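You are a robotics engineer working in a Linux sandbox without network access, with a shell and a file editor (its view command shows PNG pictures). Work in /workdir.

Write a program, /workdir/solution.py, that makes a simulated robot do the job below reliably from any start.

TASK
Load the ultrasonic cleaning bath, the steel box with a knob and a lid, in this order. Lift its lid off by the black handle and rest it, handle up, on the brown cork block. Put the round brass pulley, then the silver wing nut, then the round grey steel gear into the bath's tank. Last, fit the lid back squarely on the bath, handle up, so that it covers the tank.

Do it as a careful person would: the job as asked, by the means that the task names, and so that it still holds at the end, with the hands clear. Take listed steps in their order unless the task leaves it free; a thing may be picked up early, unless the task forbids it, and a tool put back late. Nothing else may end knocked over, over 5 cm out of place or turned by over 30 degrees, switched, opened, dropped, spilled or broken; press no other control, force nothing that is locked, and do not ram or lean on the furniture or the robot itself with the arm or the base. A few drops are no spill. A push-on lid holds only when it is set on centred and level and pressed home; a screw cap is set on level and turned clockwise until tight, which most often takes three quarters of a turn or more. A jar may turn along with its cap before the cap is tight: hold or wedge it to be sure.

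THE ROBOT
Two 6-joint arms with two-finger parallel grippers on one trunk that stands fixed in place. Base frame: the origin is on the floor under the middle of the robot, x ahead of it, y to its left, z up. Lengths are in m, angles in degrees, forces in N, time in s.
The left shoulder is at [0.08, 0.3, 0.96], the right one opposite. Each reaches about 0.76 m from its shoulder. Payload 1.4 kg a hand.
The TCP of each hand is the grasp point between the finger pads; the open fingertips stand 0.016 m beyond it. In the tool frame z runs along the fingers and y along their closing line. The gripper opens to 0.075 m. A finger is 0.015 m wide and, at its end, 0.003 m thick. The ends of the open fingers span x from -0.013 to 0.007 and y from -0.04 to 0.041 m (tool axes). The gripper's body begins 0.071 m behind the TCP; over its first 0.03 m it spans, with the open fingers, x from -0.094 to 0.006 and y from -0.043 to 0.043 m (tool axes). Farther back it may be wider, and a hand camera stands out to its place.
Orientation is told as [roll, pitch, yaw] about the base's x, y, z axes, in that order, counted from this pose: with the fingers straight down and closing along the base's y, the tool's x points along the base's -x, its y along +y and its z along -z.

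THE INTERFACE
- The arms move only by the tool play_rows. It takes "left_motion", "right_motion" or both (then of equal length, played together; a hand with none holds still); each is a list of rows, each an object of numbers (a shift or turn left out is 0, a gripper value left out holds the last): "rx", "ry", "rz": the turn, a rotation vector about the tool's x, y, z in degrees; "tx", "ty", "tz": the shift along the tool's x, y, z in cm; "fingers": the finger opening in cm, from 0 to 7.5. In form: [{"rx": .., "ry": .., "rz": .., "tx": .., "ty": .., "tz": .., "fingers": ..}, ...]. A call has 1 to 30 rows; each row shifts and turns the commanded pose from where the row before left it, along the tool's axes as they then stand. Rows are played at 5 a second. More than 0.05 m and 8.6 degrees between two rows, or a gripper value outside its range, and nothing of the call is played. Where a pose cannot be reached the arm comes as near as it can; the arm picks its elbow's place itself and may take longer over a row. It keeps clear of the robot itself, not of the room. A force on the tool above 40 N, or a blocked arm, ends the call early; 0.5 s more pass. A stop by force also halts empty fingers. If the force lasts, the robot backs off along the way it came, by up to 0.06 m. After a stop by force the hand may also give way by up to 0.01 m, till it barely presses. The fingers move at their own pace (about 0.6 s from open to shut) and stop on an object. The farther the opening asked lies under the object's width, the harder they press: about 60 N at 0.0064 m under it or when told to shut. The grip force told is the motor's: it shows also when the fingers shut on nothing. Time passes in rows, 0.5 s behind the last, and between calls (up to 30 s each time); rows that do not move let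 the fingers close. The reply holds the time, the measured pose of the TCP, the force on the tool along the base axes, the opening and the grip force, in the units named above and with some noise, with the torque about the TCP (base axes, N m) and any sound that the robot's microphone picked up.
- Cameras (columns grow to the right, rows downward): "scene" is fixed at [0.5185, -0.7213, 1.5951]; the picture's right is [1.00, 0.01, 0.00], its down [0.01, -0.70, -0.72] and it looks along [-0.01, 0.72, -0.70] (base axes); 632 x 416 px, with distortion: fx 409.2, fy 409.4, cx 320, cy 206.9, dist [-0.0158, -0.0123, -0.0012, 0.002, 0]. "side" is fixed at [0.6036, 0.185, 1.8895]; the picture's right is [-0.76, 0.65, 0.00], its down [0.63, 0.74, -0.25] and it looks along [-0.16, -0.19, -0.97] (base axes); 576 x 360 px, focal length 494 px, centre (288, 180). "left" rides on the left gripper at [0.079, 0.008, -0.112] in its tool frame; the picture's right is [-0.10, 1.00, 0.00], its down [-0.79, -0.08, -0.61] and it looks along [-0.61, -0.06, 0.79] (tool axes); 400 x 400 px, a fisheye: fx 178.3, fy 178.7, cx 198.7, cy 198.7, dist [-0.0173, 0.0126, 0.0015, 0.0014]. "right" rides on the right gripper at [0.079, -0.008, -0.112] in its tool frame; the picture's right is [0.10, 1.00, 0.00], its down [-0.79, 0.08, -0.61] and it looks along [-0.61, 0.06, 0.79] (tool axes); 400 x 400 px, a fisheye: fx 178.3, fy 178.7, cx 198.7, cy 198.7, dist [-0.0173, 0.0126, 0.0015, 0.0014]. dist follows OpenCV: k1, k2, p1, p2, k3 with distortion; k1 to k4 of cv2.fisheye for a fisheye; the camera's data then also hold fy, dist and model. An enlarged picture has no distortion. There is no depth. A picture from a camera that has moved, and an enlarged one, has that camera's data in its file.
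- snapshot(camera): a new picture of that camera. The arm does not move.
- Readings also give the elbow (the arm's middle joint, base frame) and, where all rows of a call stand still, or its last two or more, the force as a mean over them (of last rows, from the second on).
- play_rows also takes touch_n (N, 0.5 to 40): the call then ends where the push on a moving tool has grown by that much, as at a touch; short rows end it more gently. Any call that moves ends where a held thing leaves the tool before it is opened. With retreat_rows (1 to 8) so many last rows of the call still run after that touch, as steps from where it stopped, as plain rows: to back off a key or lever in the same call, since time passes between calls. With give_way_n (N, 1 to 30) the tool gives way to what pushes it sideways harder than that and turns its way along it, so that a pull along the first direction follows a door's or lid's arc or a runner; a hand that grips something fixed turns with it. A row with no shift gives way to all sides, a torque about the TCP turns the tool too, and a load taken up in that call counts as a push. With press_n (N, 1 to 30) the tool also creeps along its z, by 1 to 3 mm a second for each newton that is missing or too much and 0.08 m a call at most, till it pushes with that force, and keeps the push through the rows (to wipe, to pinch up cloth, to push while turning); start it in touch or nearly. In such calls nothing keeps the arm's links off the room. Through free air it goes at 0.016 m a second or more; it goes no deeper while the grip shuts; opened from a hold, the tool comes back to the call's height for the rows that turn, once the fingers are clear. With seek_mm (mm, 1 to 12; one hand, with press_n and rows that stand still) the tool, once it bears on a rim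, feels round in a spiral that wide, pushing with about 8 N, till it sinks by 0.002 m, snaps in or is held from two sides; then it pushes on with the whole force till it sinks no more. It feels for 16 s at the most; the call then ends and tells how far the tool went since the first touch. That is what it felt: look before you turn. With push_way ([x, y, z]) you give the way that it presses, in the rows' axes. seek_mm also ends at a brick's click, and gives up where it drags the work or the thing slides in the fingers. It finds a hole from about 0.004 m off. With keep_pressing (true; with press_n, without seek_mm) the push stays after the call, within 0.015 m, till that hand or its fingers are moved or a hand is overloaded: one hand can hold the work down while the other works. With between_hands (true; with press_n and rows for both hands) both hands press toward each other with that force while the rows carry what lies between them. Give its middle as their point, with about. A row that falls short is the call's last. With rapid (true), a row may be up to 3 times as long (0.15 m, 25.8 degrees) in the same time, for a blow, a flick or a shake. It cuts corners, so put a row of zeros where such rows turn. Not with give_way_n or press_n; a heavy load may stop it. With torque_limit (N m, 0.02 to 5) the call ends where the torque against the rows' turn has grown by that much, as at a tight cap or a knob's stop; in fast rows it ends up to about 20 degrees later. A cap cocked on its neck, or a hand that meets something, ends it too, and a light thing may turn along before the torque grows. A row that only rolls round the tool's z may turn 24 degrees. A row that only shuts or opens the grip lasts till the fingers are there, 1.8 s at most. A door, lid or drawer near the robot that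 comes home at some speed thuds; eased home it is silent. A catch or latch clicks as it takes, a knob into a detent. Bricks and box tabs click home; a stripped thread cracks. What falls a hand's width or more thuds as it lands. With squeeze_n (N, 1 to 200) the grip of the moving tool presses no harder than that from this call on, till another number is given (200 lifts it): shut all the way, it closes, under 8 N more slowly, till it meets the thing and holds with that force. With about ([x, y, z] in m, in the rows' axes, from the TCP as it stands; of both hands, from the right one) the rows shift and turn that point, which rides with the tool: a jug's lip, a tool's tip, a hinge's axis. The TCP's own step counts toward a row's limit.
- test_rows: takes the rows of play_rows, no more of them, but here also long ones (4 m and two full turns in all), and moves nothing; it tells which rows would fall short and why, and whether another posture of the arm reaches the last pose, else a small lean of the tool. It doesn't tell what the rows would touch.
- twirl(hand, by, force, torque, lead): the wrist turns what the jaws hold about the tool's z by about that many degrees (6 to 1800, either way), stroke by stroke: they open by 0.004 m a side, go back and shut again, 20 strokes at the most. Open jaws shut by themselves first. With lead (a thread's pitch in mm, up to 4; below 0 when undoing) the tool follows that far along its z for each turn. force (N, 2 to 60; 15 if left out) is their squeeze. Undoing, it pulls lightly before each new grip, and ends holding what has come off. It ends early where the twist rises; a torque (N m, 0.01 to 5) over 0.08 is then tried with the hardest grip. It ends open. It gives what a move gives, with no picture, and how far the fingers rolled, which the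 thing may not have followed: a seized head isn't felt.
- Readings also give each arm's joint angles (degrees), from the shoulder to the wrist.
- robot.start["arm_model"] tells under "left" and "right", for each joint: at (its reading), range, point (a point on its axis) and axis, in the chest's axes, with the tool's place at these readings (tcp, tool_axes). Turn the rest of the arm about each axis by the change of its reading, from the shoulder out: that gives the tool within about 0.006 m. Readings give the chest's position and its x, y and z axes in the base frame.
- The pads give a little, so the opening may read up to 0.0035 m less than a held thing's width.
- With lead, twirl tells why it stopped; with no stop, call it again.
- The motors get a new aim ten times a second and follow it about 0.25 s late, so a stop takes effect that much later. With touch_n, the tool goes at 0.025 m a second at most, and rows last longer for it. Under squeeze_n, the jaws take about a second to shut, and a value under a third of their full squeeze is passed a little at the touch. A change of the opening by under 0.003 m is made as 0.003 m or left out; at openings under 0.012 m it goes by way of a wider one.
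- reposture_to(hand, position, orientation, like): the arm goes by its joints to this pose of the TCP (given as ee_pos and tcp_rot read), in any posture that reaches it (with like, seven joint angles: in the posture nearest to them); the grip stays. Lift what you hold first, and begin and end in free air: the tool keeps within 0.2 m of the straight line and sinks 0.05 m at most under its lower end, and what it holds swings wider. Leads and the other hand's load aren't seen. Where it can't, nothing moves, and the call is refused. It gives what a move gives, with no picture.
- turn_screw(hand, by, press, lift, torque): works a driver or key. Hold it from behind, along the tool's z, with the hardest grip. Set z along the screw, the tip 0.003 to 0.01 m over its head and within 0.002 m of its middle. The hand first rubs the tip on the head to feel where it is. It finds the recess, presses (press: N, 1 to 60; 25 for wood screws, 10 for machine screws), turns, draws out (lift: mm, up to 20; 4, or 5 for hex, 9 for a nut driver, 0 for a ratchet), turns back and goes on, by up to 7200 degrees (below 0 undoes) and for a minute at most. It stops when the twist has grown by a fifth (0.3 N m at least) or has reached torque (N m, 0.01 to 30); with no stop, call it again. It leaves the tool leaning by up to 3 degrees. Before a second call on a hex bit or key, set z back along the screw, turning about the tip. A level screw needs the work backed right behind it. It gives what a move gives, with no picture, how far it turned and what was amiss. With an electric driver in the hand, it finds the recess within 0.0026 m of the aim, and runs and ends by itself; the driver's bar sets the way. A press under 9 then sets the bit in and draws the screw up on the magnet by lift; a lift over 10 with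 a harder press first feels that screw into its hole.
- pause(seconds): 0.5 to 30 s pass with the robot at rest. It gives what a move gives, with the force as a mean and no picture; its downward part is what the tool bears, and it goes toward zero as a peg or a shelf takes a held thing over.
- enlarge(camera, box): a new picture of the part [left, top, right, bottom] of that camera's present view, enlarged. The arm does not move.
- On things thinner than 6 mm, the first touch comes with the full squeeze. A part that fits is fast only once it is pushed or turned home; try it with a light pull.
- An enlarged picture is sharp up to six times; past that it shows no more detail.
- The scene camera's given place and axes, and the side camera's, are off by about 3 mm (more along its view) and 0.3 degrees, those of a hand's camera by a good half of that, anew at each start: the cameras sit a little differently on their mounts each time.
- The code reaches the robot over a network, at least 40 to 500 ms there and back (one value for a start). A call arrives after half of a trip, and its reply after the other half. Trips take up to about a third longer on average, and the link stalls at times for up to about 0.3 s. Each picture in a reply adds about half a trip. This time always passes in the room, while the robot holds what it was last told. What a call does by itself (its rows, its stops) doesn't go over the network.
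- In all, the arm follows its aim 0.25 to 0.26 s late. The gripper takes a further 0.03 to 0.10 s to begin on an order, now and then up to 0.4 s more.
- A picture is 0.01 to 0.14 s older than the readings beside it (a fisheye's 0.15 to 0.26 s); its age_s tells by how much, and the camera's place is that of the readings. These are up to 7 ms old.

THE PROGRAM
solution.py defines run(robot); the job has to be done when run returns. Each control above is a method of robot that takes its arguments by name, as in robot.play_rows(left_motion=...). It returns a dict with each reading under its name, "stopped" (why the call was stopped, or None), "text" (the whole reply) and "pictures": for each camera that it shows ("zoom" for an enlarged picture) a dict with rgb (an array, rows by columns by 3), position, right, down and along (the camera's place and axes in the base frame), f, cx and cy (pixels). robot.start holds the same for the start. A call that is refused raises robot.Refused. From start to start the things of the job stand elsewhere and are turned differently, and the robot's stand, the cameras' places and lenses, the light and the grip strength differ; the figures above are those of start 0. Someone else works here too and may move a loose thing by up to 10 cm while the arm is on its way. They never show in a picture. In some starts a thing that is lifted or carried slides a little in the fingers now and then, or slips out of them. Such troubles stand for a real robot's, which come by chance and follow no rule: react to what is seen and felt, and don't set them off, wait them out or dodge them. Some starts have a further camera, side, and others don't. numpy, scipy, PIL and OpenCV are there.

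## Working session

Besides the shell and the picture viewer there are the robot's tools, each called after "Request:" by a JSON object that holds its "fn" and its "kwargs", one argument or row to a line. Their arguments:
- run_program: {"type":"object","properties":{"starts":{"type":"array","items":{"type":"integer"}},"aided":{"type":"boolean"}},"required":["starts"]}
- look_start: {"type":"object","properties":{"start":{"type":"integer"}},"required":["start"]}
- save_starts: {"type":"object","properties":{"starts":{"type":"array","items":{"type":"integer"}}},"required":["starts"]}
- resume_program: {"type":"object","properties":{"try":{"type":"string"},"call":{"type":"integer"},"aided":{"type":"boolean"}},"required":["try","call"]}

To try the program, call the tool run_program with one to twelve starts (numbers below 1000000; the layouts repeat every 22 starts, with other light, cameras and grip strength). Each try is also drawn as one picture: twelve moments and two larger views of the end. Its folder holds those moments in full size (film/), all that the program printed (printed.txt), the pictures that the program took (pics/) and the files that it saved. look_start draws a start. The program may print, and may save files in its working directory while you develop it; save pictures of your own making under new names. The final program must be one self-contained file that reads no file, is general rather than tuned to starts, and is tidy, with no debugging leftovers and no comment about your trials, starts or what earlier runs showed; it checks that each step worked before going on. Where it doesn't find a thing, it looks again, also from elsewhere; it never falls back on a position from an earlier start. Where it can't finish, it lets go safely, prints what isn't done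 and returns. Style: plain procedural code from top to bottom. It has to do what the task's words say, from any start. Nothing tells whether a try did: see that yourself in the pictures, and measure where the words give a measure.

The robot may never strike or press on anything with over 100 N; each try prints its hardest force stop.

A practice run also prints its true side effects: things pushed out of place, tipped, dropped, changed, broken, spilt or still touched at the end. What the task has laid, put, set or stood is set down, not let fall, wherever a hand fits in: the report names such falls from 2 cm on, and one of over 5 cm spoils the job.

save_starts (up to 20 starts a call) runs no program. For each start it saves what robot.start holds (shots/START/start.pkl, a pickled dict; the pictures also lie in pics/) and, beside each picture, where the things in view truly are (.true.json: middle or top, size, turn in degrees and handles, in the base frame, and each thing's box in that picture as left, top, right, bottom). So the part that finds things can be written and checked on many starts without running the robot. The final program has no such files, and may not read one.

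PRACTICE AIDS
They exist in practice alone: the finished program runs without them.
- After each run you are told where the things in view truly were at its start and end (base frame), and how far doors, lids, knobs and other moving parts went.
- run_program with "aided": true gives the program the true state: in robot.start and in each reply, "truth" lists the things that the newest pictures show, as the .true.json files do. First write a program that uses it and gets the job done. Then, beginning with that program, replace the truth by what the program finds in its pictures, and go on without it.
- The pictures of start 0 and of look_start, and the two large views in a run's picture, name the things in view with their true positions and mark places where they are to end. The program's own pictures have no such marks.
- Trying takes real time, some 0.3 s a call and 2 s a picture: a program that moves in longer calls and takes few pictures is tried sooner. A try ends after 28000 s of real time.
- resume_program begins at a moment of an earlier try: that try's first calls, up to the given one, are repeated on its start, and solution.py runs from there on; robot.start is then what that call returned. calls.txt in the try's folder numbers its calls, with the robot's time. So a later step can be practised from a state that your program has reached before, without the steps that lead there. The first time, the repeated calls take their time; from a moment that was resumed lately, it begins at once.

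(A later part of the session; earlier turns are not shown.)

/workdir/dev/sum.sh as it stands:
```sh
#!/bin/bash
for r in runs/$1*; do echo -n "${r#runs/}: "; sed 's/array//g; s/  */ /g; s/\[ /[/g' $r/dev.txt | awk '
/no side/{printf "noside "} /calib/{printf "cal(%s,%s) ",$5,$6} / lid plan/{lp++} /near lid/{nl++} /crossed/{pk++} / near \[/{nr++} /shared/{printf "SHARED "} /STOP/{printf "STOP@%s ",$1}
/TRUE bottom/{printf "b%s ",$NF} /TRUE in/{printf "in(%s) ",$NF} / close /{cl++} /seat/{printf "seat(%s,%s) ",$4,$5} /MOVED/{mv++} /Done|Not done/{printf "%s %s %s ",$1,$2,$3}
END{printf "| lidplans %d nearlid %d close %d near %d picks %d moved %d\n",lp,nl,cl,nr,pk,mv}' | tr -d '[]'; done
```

Request:
{"fn": "run_program", "kwargs": {
  "starts": [46,49,51,54,57,61,62,74],
  "aided": true
}}

```text
start 46: the program ran to its end; ended at 647 s after 275 calls; force stops 0; side effects: none; picture: runs/020_start46/film.png
truly, at the start (base frame, m): bath lid middle [0.523, -0.03, 0.976], turned -104.0 degrees; sanding block middle [0.47, 0.201, 0.795], turned 27.0 degrees; brass pulley middle [0.64, -0.331, 0.79], turned 153.0 degrees; wing nut middle [0.499, -0.375, 0.79], turned -168.0 degrees; steel gear middle [0.471, -0.218, 0.789], turned -95.0 degrees; ultrasonic bath middle [0.535, -0.033, 0.87], turned -104.0 degrees; ultrasonic bath power button middle [0.424, -0.102, 0.806], slid to -0.0 (shut 0.0, open 0.002); large screwdriver middle [0.544, 0.493, 0.792], turned -112.0 degrees; bath cord middle [0.61, -0.167, 0.799]; bath plug middle [0.648, -0.25, 0.8], turned -93.0 degrees; ultrasonic bath timer knob middle [0.433, -0.042, 0.812], turned to 0.0 degrees (shut 0.0, open 270.0); t-handle key middle [0.595, 0.435, 0.784], turned -35.0 degrees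; small screwdriver middle [0.539, 0.556, 0.786], turned -128.0 degrees; black lever middle [0.605, 0.502, 0.787], turned -162.0 degrees; sheet offcut middle [0.696, 0.355, 0.781], turned -90.0 degrees; digital scale tare button middle [0.709, -0.38, 0.799], slid to -0.0 (shut 0.0, open 0.002)
truly, at the end (base frame, m): bath lid middle [0.526, -0.032, 0.976], turned -104.0 degrees; sanding block middle [0.47, 0.201, 0.795], turned 27.0 degrees; brass pulley middle [0.518, -0.107, 0.85], turned -147.0 degrees; steel gear middle [0.559, 0.047, 0.849], turned -97.0 degrees; ultrasonic bath middle [0.535, -0.033, 0.87], turned -104.0 degrees; feed handwheel middle [0.462, 0.63, 0.815], turned to 0.0 degrees (shut 0.0, open 360.0); tailstock handwheel middle [0.526, 0.612, 0.883], turned to -0.0 degrees (shut 0.0, open 360.0); cross slide middle [0.472, 0.743, 0.849], slid to -0.0 (shut -0.022, open 0.009); lathe carriage middle [0.466, 0.753, 0.825], slid to 0.0 (shut -0.066, open 0.018); large screwdriver middle [0.544, 0.493, 0.792], turned -112.0 degrees; small screwdriver middle [0.539, 0.556, 0.786], turned -128.0 degrees; paper strip middle [0.44, 0.764, 0.788], its own corners [[0.433, 0.878, 0.788], [0.433, 0.651, 0.788], [0.446, 0.651, 0.788], [0.446, 0.878, 0.788]], 100% lying open; half-turned bar middle [0.526, 0.777, 0.885], turned 86.0 degrees
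truly, parts that move: ultrasonic bath power button slides from 0 (shut) to 2 (open) mm: -0 at the start, -0 to -0 on the way, -0 at the end; ultrasonic bath timer knob turns from 0 (shut) to 270 (open) degrees: 0 at the start, 0 to 0 on the way, 0 at the end; digital scale tare button slides from 0 (shut) to 2 (open) mm: -0 at the start, -0 to -0 on the way, -0 at the end; feed handwheel turns from 0 (shut) to 360 (open) degrees: 0 at the start, 0 to 0 on the way, 0 at the end; tailstock handwheel turns from 0 (shut) to 360 (open) degrees: -0 at the start, -0 to -0 on the way, -0 at the end; cross slide slides from -22 (shut) to 9 (open) mm: -0 at the start, -0 to -0 on the way, -0 at the end; lathe carriage slides from -66 (shut) to 18 (open) mm: 0 at the start, 0 to 0 on the way, 0 at the end; drill lever turns from 0 (shut) to 72 (open) degrees: -0 at the start, -0 to -0 on the way, -0 at the end
Done.

start 49: the program ran to its end; ended at 566 s after 265 calls; force stops 0; side effects: none; picture: runs/020_start49/film.png
truly, at the start (base frame, m): bath lid middle [0.513, 0.092, 0.976], turned 177.0 degrees; sanding block middle [0.463, 0.355, 0.795], turned -116.0 degrees; brass pulley middle [0.634, -0.351, 0.79], turned 116.0 degrees; wing nut middle [0.47, -0.168, 0.79], turned 141.0 degrees; steel gear middle [0.527, -0.247, 0.789], turned -94.0 degrees; ultrasonic bath middle [0.512, 0.08, 0.87], turned 177.0 degrees; ultrasonic bath power button middle [0.423, 0.176, 0.806], slid to -0.0 (shut 0.0, open 0.002); ultrasonic bath timer knob middle [0.484, 0.178, 0.812], turned to 0.0 degrees (shut 0.0, open 270.0); bath cord middle [0.534, -0.07, 0.798]; bath plug middle [0.649, -0.1, 0.8], turned -90.0 degrees; digital scale tare button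 middle [0.709, -0.23, 0.799], slid to -0.0 (shut 0.0, open 0.002); job card middle [0.705, -0.435, 0.781], turned -96.0 degrees; large screwdriver middle [0.544, 0.643, 0.792], turned -112.0 degrees; brass bar middle [0.745, 0.296, 0.791], turned 86.0 degrees; t-handle key middle [0.595, 0.585, 0.784], turned -35.0 degrees; aluminium bar middle [0.745, 0.339, 0.791], turned 87.0 degrees
truly, at the end (base frame, m): bath lid middle [0.514, 0.087, 0.976], turned 176.0 degrees; sanding block middle [0.463, 0.355, 0.795], turned -116.0 degrees; brass pulley middle [0.442, 0.119, 0.85], turned 126.0 degrees; wing nut middle [0.596, 0.087, 0.851], turned 166.0 degrees; steel gear middle [0.461, 0.099, 0.858], turned -164.0 degrees; ultrasonic bath middle [0.512, 0.08, 0.87], turned 177.0 degrees; large screwdriver middle [0.544, 0.643, 0.792], turned -112.0 degrees; feed handwheel middle [0.462, 0.78, 0.815], turned to 0.0 degrees (shut 0.0, open 360.0); tailstock handwheel middle [0.526, 0.762, 0.883], turned to -0.0 degrees (shut 0.0, open 360.0)
truly, parts that move: ultrasonic bath power button slides from 0 (shut) to 2 (open) mm: -0 at the start, -0 to -0 on the way, -0 at the end; ultrasonic bath timer knob turns from 0 (shut) to 270 (open) degrees: 0 at the start, 0 to 0 on the way, 0 at the end; digital scale tare button slides from 0 (shut) to 2 (open) mm: -0 at the start, -0 to -0 on the way, -0 at the end; feed handwheel turns from 0 (shut) to 360 (open) degrees: 0 at the start, 0 to 0 on the way, 0 at the end; tailstock handwheel turns from 0 (shut) to 360 (open) degrees: -0 at the start, -0 to -0 on the way, -0 at the end; drill lever turns from 0 (shut) to 72 (open) degrees: -0 at the start, -0 to -0 on the way, -0 at the end; drill switch turns from 0 (shut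) to 24 (open) degrees: 0 at the start, 0 to 0 on the way, 0 at the end; drill quill slides from 0 (shut) to 36 (open) mm: -0 at the start, -0 to -0 on the way, -0 at the end
Done.

start 51: the program ran to its end; ended at 536 s after 254 calls; force stops 0; side effects: none; picture: runs/020_start51/film.png
truly, at the start (base frame, m): bath lid middle [0.39, 0.21, 0.976], turned -90.0 degrees; sanding block middle [0.372, 0.49, 0.795], turned 132.0 degrees; brass pulley middle [0.483, -0.201, 0.79], turned -40.0 degrees; wing nut middle [0.319, 0.05, 0.79], turned 159.0 degrees; steel gear middle [0.479, -0.082, 0.789], turned 79.0 degrees; ultrasonic bath middle [0.402, 0.21, 0.87], turned -90.0 degrees; job card middle [0.555, -0.285, 0.781], turned -96.0 degrees; measuring jug middle [0.571, -0.462, 0.845], turned -140.0 degrees; ink pad middle [0.675, -0.335, 0.788], turned -90.0 degrees; digital scale tare button middle [0.559, -0.08, 0.799], slid to -0.0 (shut 0.0, open 0.002); inspection stamp middle [0.67, -0.24, 0.811], turned -67.0 degrees; soap cup middle [0.705, -0.428, 0.815], turned -102.0 degrees; ultrasonic bath timer knob middle [0.306, 0.176, 0.812], turned to 0.0 degrees (shut 0.0, open 270.0); bath plug middle [0.502, 0.056, 0.8], turned -85.0 degrees; digital scale middle [0.645, -0.025, 0.789], turned -90.0 degrees; large screwdriver middle [0.394, 0.793, 0.792], turned -112.0 degrees
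truly, at the end (base frame, m): bath lid middle [0.394, 0.21, 0.976], turned -90.0 degrees; sanding block middle [0.373, 0.49, 0.795], turned 132.0 degrees; brass pulley middle [0.43, 0.3, 0.85], turned 56.0 degrees; wing nut middle [0.42, 0.272, 0.846], turned -8.0 degrees; steel gear middle [0.367, 0.202, 0.849], turned -56.0 degrees; ultrasonic bath middle [0.402, 0.21, 0.87], turned -90.0 degrees; large screwdriver middle [0.394, 0.793, 0.792], turned -112.0 degrees; ultrasonic bath timer knob middle [0.306, 0.176, 0.812], turned to 0.0 degrees (shut 0.0, open 270.0); t-handle key middle [0.445, 0.735, 0.784], turned -35.0 degrees; measuring jug middle [0.571, -0.462, 0.845], turned -140.0 degrees
truly, parts that move: digital scale tare button slides from 0 (shut) to 2 (open) mm: -0 at the start, -0 to -0 on the way, -0 at the end; ultrasonic bath timer knob turns from 0 (shut) to 270 (open) degrees: 0 at the start, 0 to 0 on the way, 0 at the end; drill lever turns from 0 (shut) to 72 (open) degrees: -0 at the start, -0 to -0 on the way, -0 at the end; drill switch turns from 0 (shut) to 24 (open) degrees: 0 at the start, 0 to 0 on the way, 0 at the end; ultrasonic bath power button slides from 0 (shut) to 2 (open) mm: -0 at the start, -0 to -0 on the way, -0 at the end; drill quill slides from 0 (shut) to 36 (open) mm: -0 at the start, -0 to -0 on the way, -0 at the end; drill chuck turns from 0 (shut) to 360 (open) degrees: 0 at the start, 0 to 0 on the way, 0 at the end; table clamp screw turns from 0 (shut) to 360 (open) degrees: 0 at the start, 0 to 0 on the way, 0 at the end
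Done.

start 54: the program ran to its end; ended at 758 s after 328 calls; force stops 0; side effects: none; picture: runs/020_start54/film.png
truly, at the start (base frame, m): bath lid middle [0.518, -0.143, 0.976], turned -90.0 degrees; sanding block middle [0.477, 0.118, 0.795], turned 99.0 degrees; brass pulley middle [0.578, -0.484, 0.79], turned 177.0 degrees; wing nut middle [0.421, -0.32, 0.79], turned 129.0 degrees; steel gear middle [0.507, -0.39, 0.789], turned -70.0 degrees; ultrasonic bath middle [0.53, -0.143, 0.87], turned -90.0 degrees; ultrasonic bath power button middle [0.439, -0.237, 0.806], slid to -0.0 (shut 0.0, open 0.002); ultrasonic bath timer knob middle [0.433, -0.177, 0.812], turned to 0.0 degrees (shut 0.0, open 270.0); large screwdriver middle [0.544, 0.493, 0.792], turned -112.0 degrees; t-handle key middle [0.595, 0.435, 0.784], turned -35.0 degrees; small screwdriver middle [0.539, 0.556, 0.786], turned -128.0 degrees; black lever middle [0.605, 0.502, 0.787], turned -162.0 degrees; sheet offcut middle [0.696, 0.355, 0.781], turned -90.0 degrees; tailstock handwheel middle [0.526, 0.612, 0.883], turned to -0.0 degrees (shut 0.0, open 360.0); feed handwheel middle [0.462, 0.63, 0.815], turned to 0.0 degrees (shut 0.0, open 360.0); spacer tube middle [0.726, 0.352, 0.787], turned -117.0 degrees
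truly, at the end (base frame, m): bath lid middle [0.521, -0.143, 0.976], turned -90.0 degrees; sanding block middle [0.477, 0.118, 0.795], turned 99.0 degrees; brass pulley middle [0.533, -0.126, 0.85], turned 108.0 degrees; steel gear middle [0.541, -0.194, 0.849], turned -43.0 degrees; ultrasonic bath middle [0.53, -0.143, 0.87], turned -90.0 degrees; feed handwheel middle [0.462, 0.63, 0.815], turned to 0.0 degrees (shut 0.0, open 360.0); tailstock handwheel middle [0.526, 0.612, 0.883], turned to -0.0 degrees (shut 0.0, open 360.0); cross slide handwheel middle [0.384, 0.753, 0.827], turned to -0.0 degrees (shut 0.0, open 360.0); cross slide middle [0.472, 0.743, 0.849], slid to -0.0 (shut -0.022, open 0.009); large screwdriver middle [0.544, 0.493, 0.792], turned -112.0 degrees; small screwdriver middle [0.539, 0.556, 0.786], turned -128.0 degrees; ultrasonic bath power button middle [0.439, -0.237, 0.806], slid to -0.0 (shut 0.0, open 0.002); half-turned bar middle [0.526, 0.777, 0.885], turned 86.0 degrees
truly, parts that move: ultrasonic bath power button slides from 0 (shut) to 2 (open) mm: -0 at the start, -0 to -0 on the way, -0 at the end; ultrasonic bath timer knob turns from 0 (shut) to 270 (open) degrees: 0 at the start, 0 to 0 on the way, 0 at the end; tailstock handwheel turns from 0 (shut) to 360 (open) degrees: -0 at the start, -0 to -0 on the way, -0 at the end; feed handwheel turns from 0 (shut) to 360 (open) degrees: 0 at the start, 0 to 0 on the way, 0 at the end; cross slide handwheel turns from 0 (shut) to 360 (open) degrees: -0 at the start, -0 to -0 on the way, -0 at the end; cross slide slides from -22 (shut) to 9 (open) mm: -0 at the start, -0 to -0 on the way, -0 at the end; drill lever turns from 0 (shut) to 72 (open) degrees: -0 at the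 start, -0 to -0 on the way, -0 at the end; drill switch turns from 0 (shut) to 24 (open) degrees: 0 at the start, 0 to 0 on the way, 0 at the end
Done.

start 57: the program ran to its end; ended at 641 s after 288 calls; force stops 0; side effects: none; picture: runs/020_start57/film.png
truly, at the start (base frame, m): bath lid middle [0.59, 0.01, 0.976], turned -90.0 degrees; sanding block middle [0.569, 0.275, 0.795], turned 155.0 degrees; brass pulley middle [0.7, -0.286, 0.79], turned 17.0 degrees; wing nut middle [0.476, -0.247, 0.79], turned -72.0 degrees; steel gear middle [0.536, -0.275, 0.789], turned 178.0 degrees; ultrasonic bath middle [0.602, 0.01, 0.87], turned -90.0 degrees; ultrasonic bath power button middle [0.512, -0.085, 0.806], slid to -0.0 (shut 0.0, open 0.002); ultrasonic bath timer knob middle [0.506, -0.024, 0.812], turned to 0.0 degrees (shut 0.0, open 270.0); large screwdriver middle [0.594, 0.593, 0.792], turned -112.0 degrees; bath plug middle [0.702, -0.144, 0.8], turned -85.0 degrees; t-handle key middle [0.645, 0.535, 0.784], turned -35.0 degrees; bath cord middle [0.696, -0.095, 0.794]; digital scale tare button middle [0.759, -0.28, 0.799], slid to -0.0 (shut 0.0, open 0.002); sheet offcut middle [0.746, 0.455, 0.781], turned -90.0 degrees; small screwdriver middle [0.589, 0.656, 0.786], turned -128.0 degrees; black lever middle [0.655, 0.602, 0.787], turned -162.0 degrees
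truly, at the end (base frame, m): bath lid middle [0.593, 0.009, 0.976], turned -89.0 degrees; sanding block middle [0.569, 0.275, 0.795], turned 155.0 degrees; brass pulley middle [0.634, 0.09, 0.85], turned 71.0 degrees; wing nut middle [0.645, 0.045, 0.845], turned 140.0 degrees; steel gear middle [0.628, 0.089, 0.87], turned -114.0 degrees; ultrasonic bath middle [0.602, 0.01, 0.87], turned -90.0 degrees; feed handwheel middle [0.512, 0.73, 0.815], turned to 0.0 degrees (shut 0.0, open 360.0)
truly, parts that move: ultrasonic bath power button slides from 0 (shut) to 2 (open) mm: -0 at the start, -0 to -0 on the way, -0 at the end; ultrasonic bath timer knob turns from 0 (shut) to 270 (open) degrees: 0 at the start, 0 to 0 on the way, 0 at the end; digital scale tare button slides from 0 (shut) to 2 (open) mm: -0 at the start, -0 to -0 on the way, -0 at the end; feed handwheel turns from 0 (shut) to 360 (open) degrees: 0 at the start, 0 to 0 on the way, 0 at the end; tailstock handwheel turns from 0 (shut) to 360 (open) degrees: -0 at the start, -0 to -0 on the way, -0 at the end; drill lever turns from 0 (shut) to 72 (open) degrees: -0 at the start, -0 to -0 on the way, -0 at the end; drill switch turns from 0 (shut) to 24 (open) degrees: 0 at the start, 0 to 0 on the way, 0 at the end; drill quill slides from 0 (shut) to 36 (open) mm: -0 at the start, -0 to -0 on the way, -0 at the end
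Done.

start 61: the program ran to its end; ended at 647 s after 325 calls; force stops 0; side effects: none; picture: runs/020_start61/film.png
truly, at the start (base frame, m): bath lid middle [0.59, 0.01, 0.976], turned -90.0 degrees; sanding block middle [0.562, 0.303, 0.795], turned -134.0 degrees; brass pulley middle [0.693, -0.209, 0.79], turned -165.0 degrees; wing nut middle [0.548, -0.309, 0.79], turned -52.0 degrees; steel gear middle [0.696, -0.313, 0.789], turned -15.0 degrees; ultrasonic bath middle [0.602, 0.01, 0.87], turned -90.0 degrees; ultrasonic bath power button middle [0.512, -0.085, 0.806], slid to -0.0 (shut 0.0, open 0.002); ultrasonic bath timer knob middle [0.506, -0.024, 0.812], turned to 0.0 degrees (shut 0.0, open 270.0); large screwdriver middle [0.594, 0.593, 0.792], turned -112.0 degrees; bath plug middle [0.702, -0.144, 0.8], turned -85.0 degrees; t-handle key middle [0.645, 0.535, 0.784], turned -35.0 degrees; digital scale tare button middle [0.759, -0.28, 0.799], slid to -0.0 (shut 0.0, open 0.002); bath cord middle [0.696, -0.095, 0.794]; sheet offcut middle [0.746, 0.455, 0.781], turned -90.0 degrees; small screwdriver middle [0.589, 0.656, 0.786], turned -128.0 degrees; aluminium bar middle [0.795, 0.289, 0.791], turned 87.0 degrees
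truly, at the end (base frame, m): bath lid middle [0.592, 0.008, 0.976], turned -89.0 degrees; sanding block middle [0.562, 0.303, 0.795], turned -134.0 degrees; brass pulley middle [0.622, 0.093, 0.85], turned -96.0 degrees; wing nut middle [0.637, 0.027, 0.85], turned -87.0 degrees; steel gear middle [0.632, -0.07, 0.849], turned 71.0 degrees; ultrasonic bath middle [0.602, 0.01, 0.87], turned -90.0 degrees; feed handwheel middle [0.512, 0.73, 0.815], turned to 0.0 degrees (shut 0.0, open 360.0)
truly, parts that move: ultrasonic bath power button slides from 0 (shut) to 2 (open) mm: -0 at the start, -0 to -0 on the way, -0 at the end; ultrasonic bath timer knob turns from 0 (shut) to 270 (open) degrees: 0 at the start, 0 to 0 on the way, 0 at the end; digital scale tare button slides from 0 (shut) to 2 (open) mm: -0 at the start, -0 to -0 on the way, -0 at the end; feed handwheel turns from 0 (shut) to 360 (open) degrees: 0 at the start, 0 to 0 on the way, 0 at the end; tailstock handwheel turns from 0 (shut) to 360 (open) degrees: -0 at the start, -0 to -0 on the way, -0 at the end; drill lever turns from 0 (shut) to 72 (open) degrees: -0 at the start, -0 to -0 on the way, -0 at the end; drill switch turns from 0 (shut) to 24 (open) degrees: 0 at the start, 0 to 0 on the way, 0 at the end; drill quill slides from 0 (shut) to 36 (open) mm: -0 at the start, -0 to -0 on the way, -0 at the end
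STOP stopped in row 8 (left hand): the held thing left the tool; the commanded pose is now the measured one [-12.6  34.9  86.   35.9  39.6 -89.7] 0.0
Done.

start 62: the program ran to its end; ended at 574 s after 262 calls; force stops 0; side effects: none; picture: runs/020_start62/film.png
truly, at the start (base frame, m): bath lid middle [0.54, -0.04, 0.976], turned -90.0 degrees; sanding block middle [0.462, 0.263, 0.795], turned 172.0 degrees; brass pulley middle [0.505, -0.345, 0.79], turned 58.0 degrees; wing nut middle [0.422, -0.147, 0.79], turned -158.0 degrees; steel gear middle [0.516, -0.265, 0.789], turned -1.0 degrees; ultrasonic bath middle [0.552, -0.04, 0.87], turned -90.0 degrees; ultrasonic bath power button middle [0.462, -0.135, 0.806], slid to -0.0 (shut 0.0, open 0.002); ultrasonic bath timer knob middle [0.456, -0.074, 0.812], turned to 0.0 degrees (shut 0.0, open 270.0); large screwdriver middle [0.544, 0.543, 0.792], turned -112.0 degrees; bath plug middle [0.652, -0.194, 0.8], turned -85.0 degrees; t-handle key middle [0.595, 0.485, 0.784], turned -35.0 degrees; bath cord middle [0.646, -0.145, 0.794]; digital scale tare button middle [0.709, -0.33, 0.799], slid to -0.0 (shut 0.0, open 0.002); sheet offcut middle [0.696, 0.405, 0.781], turned -90.0 degrees; small screwdriver middle [0.539, 0.606, 0.786], turned -128.0 degrees; black lever middle [0.605, 0.552, 0.787], turned -162.0 degrees
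truly, at the end (base frame, m): bath lid middle [0.544, -0.041, 0.976], turned -89.0 degrees; sanding block middle [0.463, 0.263, 0.795], turned 172.0 degrees; brass pulley middle [0.564, -0.117, 0.85], turned -122.0 degrees; steel gear middle [0.579, -0.084, 0.849], turned 89.0 degrees; ultrasonic bath middle [0.552, -0.04, 0.87], turned -90.0 degrees; feed handwheel middle [0.462, 0.68, 0.815], turned to 0.0 degrees (shut 0.0, open 360.0); tailstock handwheel middle [0.526, 0.662, 0.883], turned to -0.0 degrees (shut 0.0, open 360.0); cross slide handwheel middle [0.384, 0.803, 0.827], turned to -0.0 degrees (shut 0.0, open 360.0); large screwdriver middle [0.544, 0.543, 0.792], turned -112.0 degrees; small screwdriver middle [0.539, 0.606, 0.786], turned -128.0 degrees; cross slide middle [0.472, 0.793, 0.849], slid to -0.0 (shut -0.022, open 0.009); lathe carriage middle [0.466, 0.803, 0.825], slid to 0.0 (shut -0.066, open 0.018)
truly, parts that move: ultrasonic bath power button slides from 0 (shut) to 2 (open) mm: -0 at the start, -0 to -0 on the way, -0 at the end; ultrasonic bath timer knob turns from 0 (shut) to 270 (open) degrees: 0 at the start, 0 to 0 on the way, 0 at the end; digital scale tare button slides from 0 (shut) to 2 (open) mm: -0 at the start, -0 to -0 on the way, -0 at the end; feed handwheel turns from 0 (shut) to 360 (open) degrees: 0 at the start, 0 to 0 on the way, 0 at the end; tailstock handwheel turns from 0 (shut) to 360 (open) degrees: -0 at the start, -0 to -0 on the way, -0 at the end; cross slide handwheel turns from 0 (shut) to 360 (open) degrees: -0 at the start, -0 to -0 on the way, -0 at the end; cross slide slides from -22 (shut) to 9 (open) mm: -0 at the start, -0 to -0 on the way, -0 at the end; lathe carriage slides from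 -66 (shut) to 18 (open) mm: 0 at the start, 0 to 0 on the way, 0 at the end
Done.

start 74: the program ran to its end; ended at 617 s after 272 calls; force stops 0; side effects: none; picture: runs/020_start74/film.png
truly, at the start (base frame, m): bath lid middle [0.39, 0.21, 0.976], turned -90.0 degrees; sanding block middle [0.306, 0.438, 0.795], turned 15.0 degrees; brass pulley middle [0.487, -0.007, 0.79], turned -33.0 degrees; wing nut middle [0.271, 0.017, 0.79], turned -103.0 degrees; steel gear middle [0.383, 0.023, 0.789], turned -114.0 degrees; ultrasonic bath middle [0.402, 0.21, 0.87], turned -90.0 degrees; job card middle [0.555, -0.285, 0.781], turned -96.0 degrees; measuring jug middle [0.571, -0.462, 0.845], turned -140.0 degrees; ink pad middle [0.675, -0.335, 0.788], turned -90.0 degrees; digital scale tare button middle [0.559, -0.08, 0.799], slid to -0.0 (shut 0.0, open 0.002); inspection stamp middle [0.67, -0.24, 0.811], turned -67.0 degrees; soap cup middle [0.705, -0.428, 0.815], turned -102.0 degrees; ultrasonic bath timer knob middle [0.306, 0.176, 0.812], turned to 0.0 degrees (shut 0.0, open 270.0); bath plug middle [0.502, 0.056, 0.8], turned -85.0 degrees; digital scale middle [0.645, -0.025, 0.789], turned -90.0 degrees; large screwdriver middle [0.394, 0.793, 0.792], turned -112.0 degrees
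truly, at the end (base frame, m): bath lid middle [0.393, 0.207, 0.976], turned -90.0 degrees; sanding block middle [0.307, 0.439, 0.795], turned 15.0 degrees; brass pulley middle [0.404, 0.143, 0.85], turned 74.0 degrees; wing nut middle [0.403, 0.183, 0.85], turned 90.0 degrees; steel gear middle [0.395, 0.28, 0.849], turned -55.0 degrees; ultrasonic bath middle [0.402, 0.21, 0.87], turned -90.0 degrees; large screwdriver middle [0.394, 0.793, 0.792], turned -112.0 degrees; ultrasonic bath timer knob middle [0.306, 0.176, 0.812], turned to 0.0 degrees (shut 0.0, open 270.0); t-handle key middle [0.445, 0.735, 0.784], turned -35.0 degrees; measuring jug middle [0.571, -0.462, 0.845], turned -140.0 degrees; sheet offcut middle [0.546, 0.655, 0.781], turned -90.0 degrees
truly, parts that move: digital scale tare button slides from 0 (shut) to 2 (open) mm: -0 at the start, -0 to -0 on the way, -0 at the end; ultrasonic bath timer knob turns from 0 (shut) to 270 (open) degrees: 0 at the start, 0 to 0 on the way, 0 at the end; ultrasonic bath power button slides from 0 (shut) to 2 (open) mm: -0 at the start, -0 to -0 on the way, -0 at the end; drill lever turns from 0 (shut) to 72 (open) degrees: -0 at the start, -0 to -0 on the way, -0 at the end; drill switch turns from 0 (shut) to 24 (open) degrees: 0 at the start, 0 to 0 on the way, 0 at the end; drill quill slides from 0 (shut) to 36 (open) mm: -0 at the start, -0 to -0 on the way, -0 at the end; drill chuck turns from 0 (shut) to 360 (open) degrees: 0 at the start, 0 to 0 on the way, 0 at the end; table clamp screw turns from 0 (shut) to 360 (open) degrees: 0 at the start, 0 to 0 on the way, 0 at the end
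Done.
```

```bash
cd /workdir && ls && dev/sum.sh 020; grep route runs/020*/dev.txt | cut -c1-200 | head -60; wc -l src/*.py
```

```text
dev
pics
runs
shots
solution.py
src
src_bak3
start0
020_start46: noside cal(388,0.38) cal(791,0.41) b0.857 in(0.85) b0.858 in(0.85) b0.856 in(0.849) seat(2.8,-0.6) seat(0.1,-0.7) 275 646 Done. | lidplans 3 nearlid 3 close 3 near 6 picks 3 moved 0
020_start49: noside cal(469,0.35) cal(1032,0.35) b0.858 in(0.85) b0.855 in(0.851) b0.87 in(0.858) seat(7.,-1.8) seat(0.1,-1.2) 265 566 Done. | lidplans 3 nearlid 3 close 3 near 6 picks 3 moved 3
020_start51: noside cal(499,0.29) cal(783,0.46) b0.861 in(0.85) b0.87 in(0.846) b0.857 in(0.849) seat(0.1,0.3) 254 536 Done. | lidplans 2 nearlid 2 close 3 near 6 picks 3 moved 2
020_start54: cal(679,0.37) cal(495,0.39) b0.858 in(0.85) b0.853 in(0.85) b0.856 in(0.849) seat(10.4,-15.) seat(-5.,1.8) seat(0.5,0.4) 328 758 Done. | lidplans 4 nearlid 4 close 4 near 8 picks 3 moved 4
020_start57: noside cal(504,0.38) cal(763,0.4) b0.868 in(0.85) b0.875 in(0.845) b0.875 in(0.87) seat(10.,-8.9) seat(-0.9,0.3) 288 641 Done. | lidplans 3 nearlid 3 close 3 near 6 picks 3 moved 1
020_start61: noside cal(740,0.36) cal(405,0.43) b0.861 in(0.85) b0.86 in(0.85) b0.859 in(0.849) STOP@251 seat(15.1,-6.6) seat(4.1,-0.9) seat(-1.8,-0.4) 325 647 Done. | lidplans 4 nearlid 4 close 3 near 6 picks 3 moved 0
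020_start62: noside cal(646,0.35) cal(510,0.37) b0.854 in(0.85) b0.855 in(0.85) b0.857 in(0.849) seat(0.5,-0.4) 262 574 Done. | lidplans 2 nearlid 2 close 3 near 6 picks 3 moved 1
020_start74: noside cal(800,0.33) cal(711,0.49) b0.857 in(0.85) b0.857 in(0.85) b0.857 in(0.849) seat(-0.3,-2.8) 272 617 Done. | lidplans 2 nearlid 2 close 3 near 6 picks 3 moved 1
runs/020_start46/dev.txt:[101 250]   route 2 x 642.0 557.0 edge 394 top 1060.0 y [-321.6  -34.5] -322.0 -34.0
runs/020_start46/dev.txt:[148 349]   route 2 x 508.0 508.0 edge 394 top 1034.0 y [-367.7 -128. ] -368.0 -128.0
runs/020_start46/dev.txt:[193 448]   route 2 x 480.0 480.0 edge 394 top 1100.0 y [-221.5   28.8] -328.0 29.0
runs/020_start49/dev.txt:[95 214]   route 2 x 625.0 460.0 edge 363 top 1039.0 y [-334.4   53.2] -334.0 53.0
runs/020_start49/dev.txt:[144 308]   route 2 x 471.0 471.0 edge 363 top 1055.0 y [-159.4  149.7] -159.0 150.0
runs/020_start49/dev.txt:[194 408]   route 2 x 520.0 454.0 edge 363 top 1057.0 y [-236.6   55.2] -237.0 55.0
runs/020_start51/dev.txt:[100 210]   route 2 x 488.0 444.0 edge 255 top 1130.0 y [-194.2  269.5] -194.0 269.0
runs/020_start51/dev.txt:[148 313]   route 2 x 327.0 327.0 edge 255 top 1059.0 y [ 41.6 275.3] -73.0 275.0
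runs/020_start51/dev.txt:[195 405]   route 2 x 486.0 394.0 edge 255 top 1040.0 y [-86.3 211.4] -86.0 211.0
runs/020_start54/dev.txt:[102 254]   route 2 x 576.0 548.0 edge 385 top 1080.0 y [-474.1 -133.6] -474.0 -134.0
runs/020_start54/dev.txt:[155 371]   route 2 x 433.0 433.0 edge 385 top 1057.0 y [-386.8 -148.8] -387.0 -149.0
runs/020_start54/dev.txt:[210 492]   route 2 x 506.0 506.0 edge 385 top 1055.0 y [-389.6 -256.6] -405.0 -257.0
runs/020_start57/dev.txt:[110 252]   route 2 x 694.0 613.0 edge 453 top 1105.0 y [-285.   97.] -285.0 97.0
runs/020_start57/dev.txt:[159 348]   route 2 x 482.0 482.0 edge 453 top 1057.0 y [-251.1  110.9] -277.0 111.0
runs/020_start57/dev.txt:[203 448]   route 2 x 538.0 538.0 edge 453 top 1086.0 y [-270.1   96.5] -270.0 97.0
runs/020_start61/dev.txt:[105 223]   route 2 x 680.0 634.0 edge 448 top 1168.0 y [-211.7   72.5] -239.0 73.0
runs/020_start61/dev.txt:[155 317]   route 2 x 544.0 544.0 edge 448 top 1039.0 y [-308.1   42.4] -308.0 42.0
runs/020_start61/dev.txt:[208 412]   route 2 x 677.0 612.0 edge 448 top 1052.0 y [-311.2  -17.1] -311.0 -17.0
runs/020_start62/dev.txt:[107 239]   route 2 x 499.0 499.0 edge 393 top 1049.0 y [-339.7  -55.8] -340.0 -56.0
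runs/020_start62/dev.txt:[156 348]   route 2 x 402.0 326.0 edge 393 top 1053.0 y [-146.2    5.7] -146.0 23.0
runs/020_start62/dev.txt:[204 446]   route 2 x 505.0 505.0 edge 393 top 1053.0 y [-265.9 -151.8] -268.0 -152.0
runs/020_start74/dev.txt:[104 248]   route 2 x 487.0 430.0 edge 263 top 1056.0 y [ -1.4 214.9] -15.0 215.0
runs/020_start74/dev.txt:[164 376]   route 2 x 282.0 282.0 edge 263 top 1044.0 y [ 21.4 181.7] -28.0 182.0
runs/020_start74/dev.txt:[212 478]   route 2 x 394.0 394.0 edge 263 top 1136.0 y [ 23.8 213.7] -3.0 214.0
  115 src/a_kin.py
   88 src/b_cam.py
   67 src/c_fit.py
  108 src/d_room.py
  136 src/e_move.py
   90 src/f_look.py
  164 src/g_plan.py
  243 src/h_find.py
  342 src/i_job.py
 1353 total
```

```bash
cd /workdir && cat src/a_kin.py src/b_cam.py src/c_fit.py
```

```text
"""Load the ultrasonic bath: lid onto the cork block, three parts into the tank, lid back on."""
import itertools

import cv2
import numpy as np
from scipy.spatial.transform import Rotation

X, Y, Z = np.eye(3)
RNG = np.random.default_rng(0)

# The arms: link lengths, joint ranges, and how far friction holds each joint behind its aim.
SHOULDERS = {'left': np.array([0.06, 0.3, 0.96]), 'right': np.array([0.06, -0.3, 0.96])}
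DOWN = np.diag([-1.0, 1.0, -1.0])
UPPER, FORE, WRIST, FORE_BEND = 0.264, 0.2523, 0.074, np.radians(13.75)
KNUCKLE = np.array([-0.044, 0.0, -0.1663])
LOWEST = np.radians([-100, -70, 36, -82, 8, -112])
HIGHEST = np.radians([100, 110, 168, 82, 172, 112])
FRICTION = np.radians([0.12, 0.45, 0.2, 0.15, 0.17, 0.18])
PARKED = np.radians([-55, -20, 110, 60, 90, 0])
LOOKOUT = np.radians([-10, -20, 90, 50, 90, -60])

# What an arm's readings miss: joint offsets, droop under the hand's weight, and the camera's mount.
ERROR_MEAN = np.r_[np.radians([0, 0, 0, 2.5, 0, 0]), np.radians([0, 2, 1.2, 1.5, 5.5, 0]), np.zeros(6)]
ERROR_SPREAD = np.r_[np.radians([0.1, 1, 1, 3, 1.5, 2]), np.radians([0.01, 1, 1, 2, 3, 0.01]), [0.004] * 3, [0.002] * 3]

# The bench and the things on it.
BENCH, BLOCK_TOP, BATH_TOP, TANK_FLOOR, LID_THICKNESS, HANDLE_HEIGHT = 0.78, 0.81, 0.96, 0.84, 0.003, 0.023
LID_OPENING, PART_HEIGHT = 0.026, 0.02

# How the parts look from above, upright and tipped over: length, width, area (mm), warmth of colour, share of their box at most.
PARTS = {'brass pulley': [(35, 34, 930, 0.48, 0.83), (35, 23, 680, 0.48, 1)],
         'wing nut': [(37, 13, 230, 0.05, 0.72), (38, 19, 380, 0.05, 1)],
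         'steel gear': [(38, 37, 1030, 0.08, 0.83), (38, 28, 780, 0.08, 1)]}

# What is known so far: the robot, its last readings, and the poses (x, y, z, yaw, roll, pitch) of things.
world = {}


# ---------------------------------------------------------------- geometry

def turn(axis, angle):
    cross, angle = np.cross(np.eye(3), axis), np.asarray(angle)[..., None, None]
    return np.eye(3) + np.sin(angle) * cross + (1 - np.cos(angle)) * (cross @ cross)


def flip(R):
    return np.swapaxes(R, -1, -2)


def place(points, p, R):
    """Points of a body, for one or many poses (p, R) of it."""
    return p[..., None, :] + points @ flip(R)


def forward(arm, q):
    """Tool position and axes at joint angles q, and the points along the arm."""
    side = arm['side']
    pan = turn(Z, -side * q[..., 0])
    shoulder = arm['base'] + pan @ (0.02 * X)
    elbow = shoulder + pan @ turn(Y, q[..., 1]) @ (UPPER * Z)
    wrist = elbow + pan @ turn(Y, q[..., 1] + q[..., 2] - FORE_BEND) @ (FORE * Z)
    hang = pan @ turn(Y, q[..., 1:4].sum(-1) - np.pi)
    knuckle = wrist - hang @ (WRIST * Z)
    R = hang @ turn(X, side * (q[..., 4] - np.pi / 2)) @ turn(Z, side * q[..., 5]) @ DOWN
    return knuckle - R @ KNUCKLE, R, np.stack([shoulder, elbow, wrist, knuckle + hang @ (0.06 * X)], -2)


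def inverse(arm, p, R):
    """Joint angles for a tool pose. Out of reach, the elbow's angle falls under its range."""
    side = arm['side']
    knuckle = p + R @ KNUCKLE - arm['base']
    pan = np.arctan2(knuckle[..., 1], knuckle[..., 0])
    M = turn(Z, -pan) @ R @ DOWN
    pitch, roll = np.arctan2(M[..., 0, 2], M[..., 2, 2]), np.arctan2(M[..., 1, 0], M[..., 1, 1])
    yaw = -np.arcsin(np.clip(M[..., 1, 2], -1, 1))
    out = np.hypot(knuckle[..., 0], knuckle[..., 1]) - 0.02 + WRIST * np.sin(pitch)
    up = knuckle[..., 2] + WRIST * np.cos(pitch)
    cos = (out ** 2 + up ** 2 - UPPER ** 2 - FORE ** 2) / (2 * UPPER * FORE)
    bend = np.arccos(np.clip(cos, -1, 1)) - np.maximum(cos - 1, 0)
    lift = np.arctan2(out, up) - np.arctan2(FORE * np.sin(bend), UPPER + FORE * np.cos(bend))
    elbow = bend + FORE_BEND
    return np.stack([-side * pan, lift, elbow, pitch + np.pi - lift - elbow, side * yaw + np.pi / 2, side * roll], -1)


def joint_error(arm, q, error):
    """True joint angles less their readings."""
    p, R, _ = forward(arm, q[..., None, :] + 0.001 * np.eye(7, 6))
    height = (p + R @ [-0.044, 0, -0.085])[..., 2]
    return error[:6] + error[6:12] * (height[..., 6:] - height[..., :6]) / 0.001


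def chain(corners, gap):
    """Points along a line through the corners, at most gap apart."""
    corners = np.array(corners, float)
    runs = [np.linspace(a, b, int(np.linalg.norm(b - a) / gap) + 1, endpoint=False) for a, b in zip(corners, corners[1:])]
    return np.vstack(runs + [corners[-1]])


def rectangle(half_x, half_y, z, gap):
    return chain([(half_x * i, half_y * j, z) for i, j in ((1, 1), (-1, 1), (-1, -1), (1, -1), (1, 1))], gap)


def optimise(score, low, high, first=4000, batch=500, rounds=10):
    """The best point found in a box, and its score. score(points, progress) rates many points at once."""
    low, high = np.array(low, float), np.array(high, float)
    points = RNG.uniform(low, high, (first, len(low)))
    step = (high - low) * min(0.15, 0.7 * first ** (-1 / len(low)))
    for k in range(rounds):
        scores = np.concatenate([score(part, k / (rounds - 1)) for part in np.array_split(points, len(points) // 1000 + 1)])
        best = points[np.argsort(-scores)[:30]]
        a, b, c = best[RNG.integers(0, 30, (3, batch))]
        points = np.clip(a + (b - c) * RNG.uniform(0, 0.7, (batch, 1)) ** 2 + RNG.normal(size=a.shape) * step, low, high)
        points[:30] = best
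        step = step * 0.05 ** (1 / rounds)
    return best[0], scores.max()


# ---------------------------------------------------------------- cameras

def project(picture, points):
    """Pixel columns and rows at which points of the room show."""
    x, y, z = np.moveaxis((points - picture['position']) @ picture['axes'], -1, 0)
    if picture.get('model') == 'fisheye':
        radius = np.hypot(x, y) + 1e-9
        angle = np.minimum(np.arctan2(radius, z), 1.5)
        gain = angle * np.polyval([*picture['dist'][::-1], 1], angle ** 2) / radius
        x, y = x * gain, y * gain
    else:
        x, y = np.clip([x, y] / np.maximum(z, 1e-3), -3, 3)
        if 'dist' in picture:
            k1, k2, p1, p2, k3 = picture['dist']
            r2 = x * x + y * y
            gain = np.polyval([k3, k2, k1, 1], np.minimum(r2, 1.2))
            x, y = x * gain + 2 * p1 * x * y + p2 * (r2 + 2 * x * x), y * gain + p1 * (r2 + 2 * y * y) + 2 * p2 * x * y
    return np.stack([picture['f'] * x + picture['cx'], picture.get('fy', picture['f']) * y + picture['cy']], -1)


def viewing_rays(picture, pixels):
    """The directions, in the camera's axes, in which these pixels look."""
    flat = (pixels - [picture['cx'], picture['cy']]) / [picture['f'], picture.get('fy', picture['f'])]
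    if picture.get('model') != 'fisheye':
        return np.concatenate([flat, np.ones_like(flat[..., :1])], -1)
    radius = angle = np.linalg.norm(flat, axis=-1, keepdims=True) + 1e-9
    for _ in range(8):
        angle = radius / np.polyval([*picture['dist'][::-1], 1], angle ** 2)
    return np.concatenate([flat * np.sin(angle) / radius, np.cos(angle)], -1)


def sample(image, pixels):
    """The image's values at these pixels; NaN outside it."""
    flat = pixels.reshape(-1, pixels.shape[-2], 2).astype(np.float32)
    values = cv2.remap(image, flat, None, cv2.INTER_LINEAR, borderValue=(np.nan,) * 3)
    return values.reshape(pixels.shape[:-1] + image.shape[2:])


def cover(picture, points):
    """Mask of the pixels within the hull of these points."""
    mask = np.zeros(picture['rgb'].shape[:2], np.uint8)
    hull = cv2.convexHull(np.clip(project(picture, points), -3000, 3000).astype(np.int32))
    return cv2.fillConvexPoly(mask, hull, 1) > 0


def camera_pose(arm, q, mount, error):
    """Where a hand camera truly is at the joint readings q."""
    p, R, _ = forward(arm, q + joint_error(arm, q, error))
    return p + R @ (mount[0] + error[15:]), R @ Rotation.from_rotvec(error[12:15]).as_matrix() @ mount[1]


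def features(picture):
    """Viewing rays (in the camera's axes) and descriptors of a fisheye picture's key points."""
    grey = (255 * (picture['rgb'].mean(2) / 255) ** 0.7).astype(np.uint8)
    sift = cv2.SIFT_create(contrastThreshold=0.015, enable_precise_upscale=True)
    keys, descriptors = sift.detectAndCompute(grey, cv2.erode(np.uint8(~picture['hidden']), np.ones((9, 9))))
    return viewing_rays(picture, np.array([key.pt for key in keys])), np.sqrt(descriptors / descriptors.sum(1, keepdims=True))


def fit_arm_error(arm, pictures):
    """The errors of an arm's readings that make its pictures agree, and how many matches bear them out."""
    found = [features(picture) for picture in pictures]
    matches = []
    for i, j in itertools.combinations(range(len(pictures)), 2):
        gaps = np.sqrt(np.maximum(2 - 2 * found[i][1] @ found[j][1].T, 1e-9))
        nearest, (first, second) = gaps.argmin(1), np.sort(gaps, 1)[:, :2].T
        good = (gaps.argmin(0)[nearest] == np.arange(len(nearest))) & (first < 0.8 * second)
        matches += [(i, j, *found[i][0][k], *found[j][0][nearest[k]]) for k in np.flatnonzero(good)]
    matches = np.array(matches)
    i, j = matches[:, :2].astype(int).T
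    q = np.array([picture['joints'] for picture in pictures])

    def misses(error):
        position, axes = camera_pose(arm, q, arm['mount'], error)
        a, b = np.einsum('nij,nj->ni', axes[i], matches[:, 2:5]), np.einsum('nij,nj->ni', axes[j], matches[:, 5:])
        line = position[j] - position[i]
        return (np.cross(a, b) * line).sum(1) / np.linalg.norm([np.cross(line, a), np.cross(line, b)], axis=(0, 2))

    error = ERROR_MEAN.copy()
    for scale in np.r_[np.geomspace(0.08, 0.004, 20), [0.004] * 8]:
        miss = misses(error)
        slope = np.array([misses(error + 1e-5 * step) - miss for step in np.eye(len(error))]) / 1e-5
        weight = 1 / (1 + (miss / scale) ** 2) ** 2 / (2 * scale) ** 2
        error -= np.linalg.solve((slope * weight) @ slope.T + np.diag(ERROR_SPREAD ** -2),
                                 (slope * weight) @ miss + (error - ERROR_MEAN) / ERROR_SPREAD ** 2)
    return error, (np.abs(miss) < 0.005).sum()


# ---------------------------------------------------------------- fitting outlines to pictures

def stroke(points, sign=1, radius=0.0, rise=0.0):
    """Pieces of an outline that runs anticlockwise, brighter (sign > 0) or darker within.

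    radius makes it the axis of a round bar, rise the middle of a wall that goes so far up and down.
    """
    steps = np.diff(points, axis=0)
    return np.c_[points[:-1] + steps / 2, steps, np.tile([sign, radius, rise], (len(steps), 1))]


def circle(radius, z, count=24):
    angle = np.linspace(0, 2 * np.pi, count + 1)
    return np.c_[radius * np.cos(angle), radius * np.sin(angle), np.full(count + 1, z)]


BAR = chain([(-0.036, 0, 0.003), (-0.036, 0, 0.015), (-0.028, 0, 0.023), (0.028, 0, 0.023), (0.036, 0, 0.015), (0.036, 0, 0.003)], 0.006)
HANDLE = np.vstack([stroke(BAR, -1, 0.0045), stroke(BAR[::-1], -1, 0.0045)])
PLATE = stroke(rectangle(0.131, 0.084, 0, 0.022))
LID = np.vstack([HANDLE, PLATE])
RIM = np.vstack([stroke(rectangle(0.135, 0.088, 0, 0.022)), stroke(rectangle(0.107, 0.06, 0, 0.022), -1)])
BLOCK = stroke(rectangle(0.055, 0.031, -0.015, 0.008), rise=0.015)
BRIGHT, WARM, NOT_GREEN = np.array([[1.0, 0, 0], [2.5, -1.5, -1], [2, -1, 0]])


def poses(x):
    """Positions and axes from rows of (x, y, z, yaw, roll, pitch)."""
    return x[..., :3], turn(Z, x[..., 3]) @ turn(Y, x[..., 5]) @ turn(X, x[..., 4])


def shade(picture, tint, blur):
    """One blurred mix of the picture's log colours; NaN where the view is blocked."""
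    image = cv2.GaussianBlur((np.log(picture['rgb'] + 15.0) @ tint).astype(np.float32), (0, 0), blur)
    return np.where(picture['hidden'], np.float32('nan'), image)


def contrast(picture, image, outline, p, R, width):
    """For each pose and each piece of the outline, how clearly the image shows it (-1 to 1; NaN if hidden)."""
    sign, radius, rise = outline[:, 6:].T
    middle = place(outline[:, :3], p, R)
    out = np.cross(outline[:, 3:6] @ flip(R), picture['position'] - middle)
    out /= np.linalg.norm(out, axis=-1, keepdims=True)
    up = R[..., None, :, 2]
    middle = middle + up * (np.sign((out * up).sum(-1)) * rise)[..., None]
    inner = np.where(radius > 0, np.maximum(radius - width, 0), -width)
    inside, outside = (sample(image, project(picture, middle + out * offset[:, None])) for offset in (inner, radius + width))
    step = sign * (inside - outside)
    return step / (np.abs(step) + 0.5)


def fit_outline(pictures, outline, guess, reach, tint=BRIGHT, coarse=0.012, first=3000):
    """The pose within guess +- reach at which the pictures show the outline best, and its mean contrast."""
    guess, images = np.array(guess, float), {}
    pixel = [np.linalg.norm(picture['position'] - guess[:3]) / picture['f'] for picture in pictures]

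    def contrasts(x, progress):
        width = coarse * (0.001 / coarse) ** progress
        if progress not in images:
            images.clear()
            images[progress] = [shade(picture, tint, max(0.6, 0.5 * width / size)) for picture, size in zip(pictures, pixel)]
        return np.concatenate([contrast(picture, image, outline, *poses(x), max(width, size))
                               for picture, image, size in zip(pictures, images[progress], pixel)], -1)

    best, score = optimise(lambda x, progress: np.nan_to_num(contrasts(x, progress)).mean(-1), guess - reach, guess + reach, first, 400, 12)
    return best, score
```

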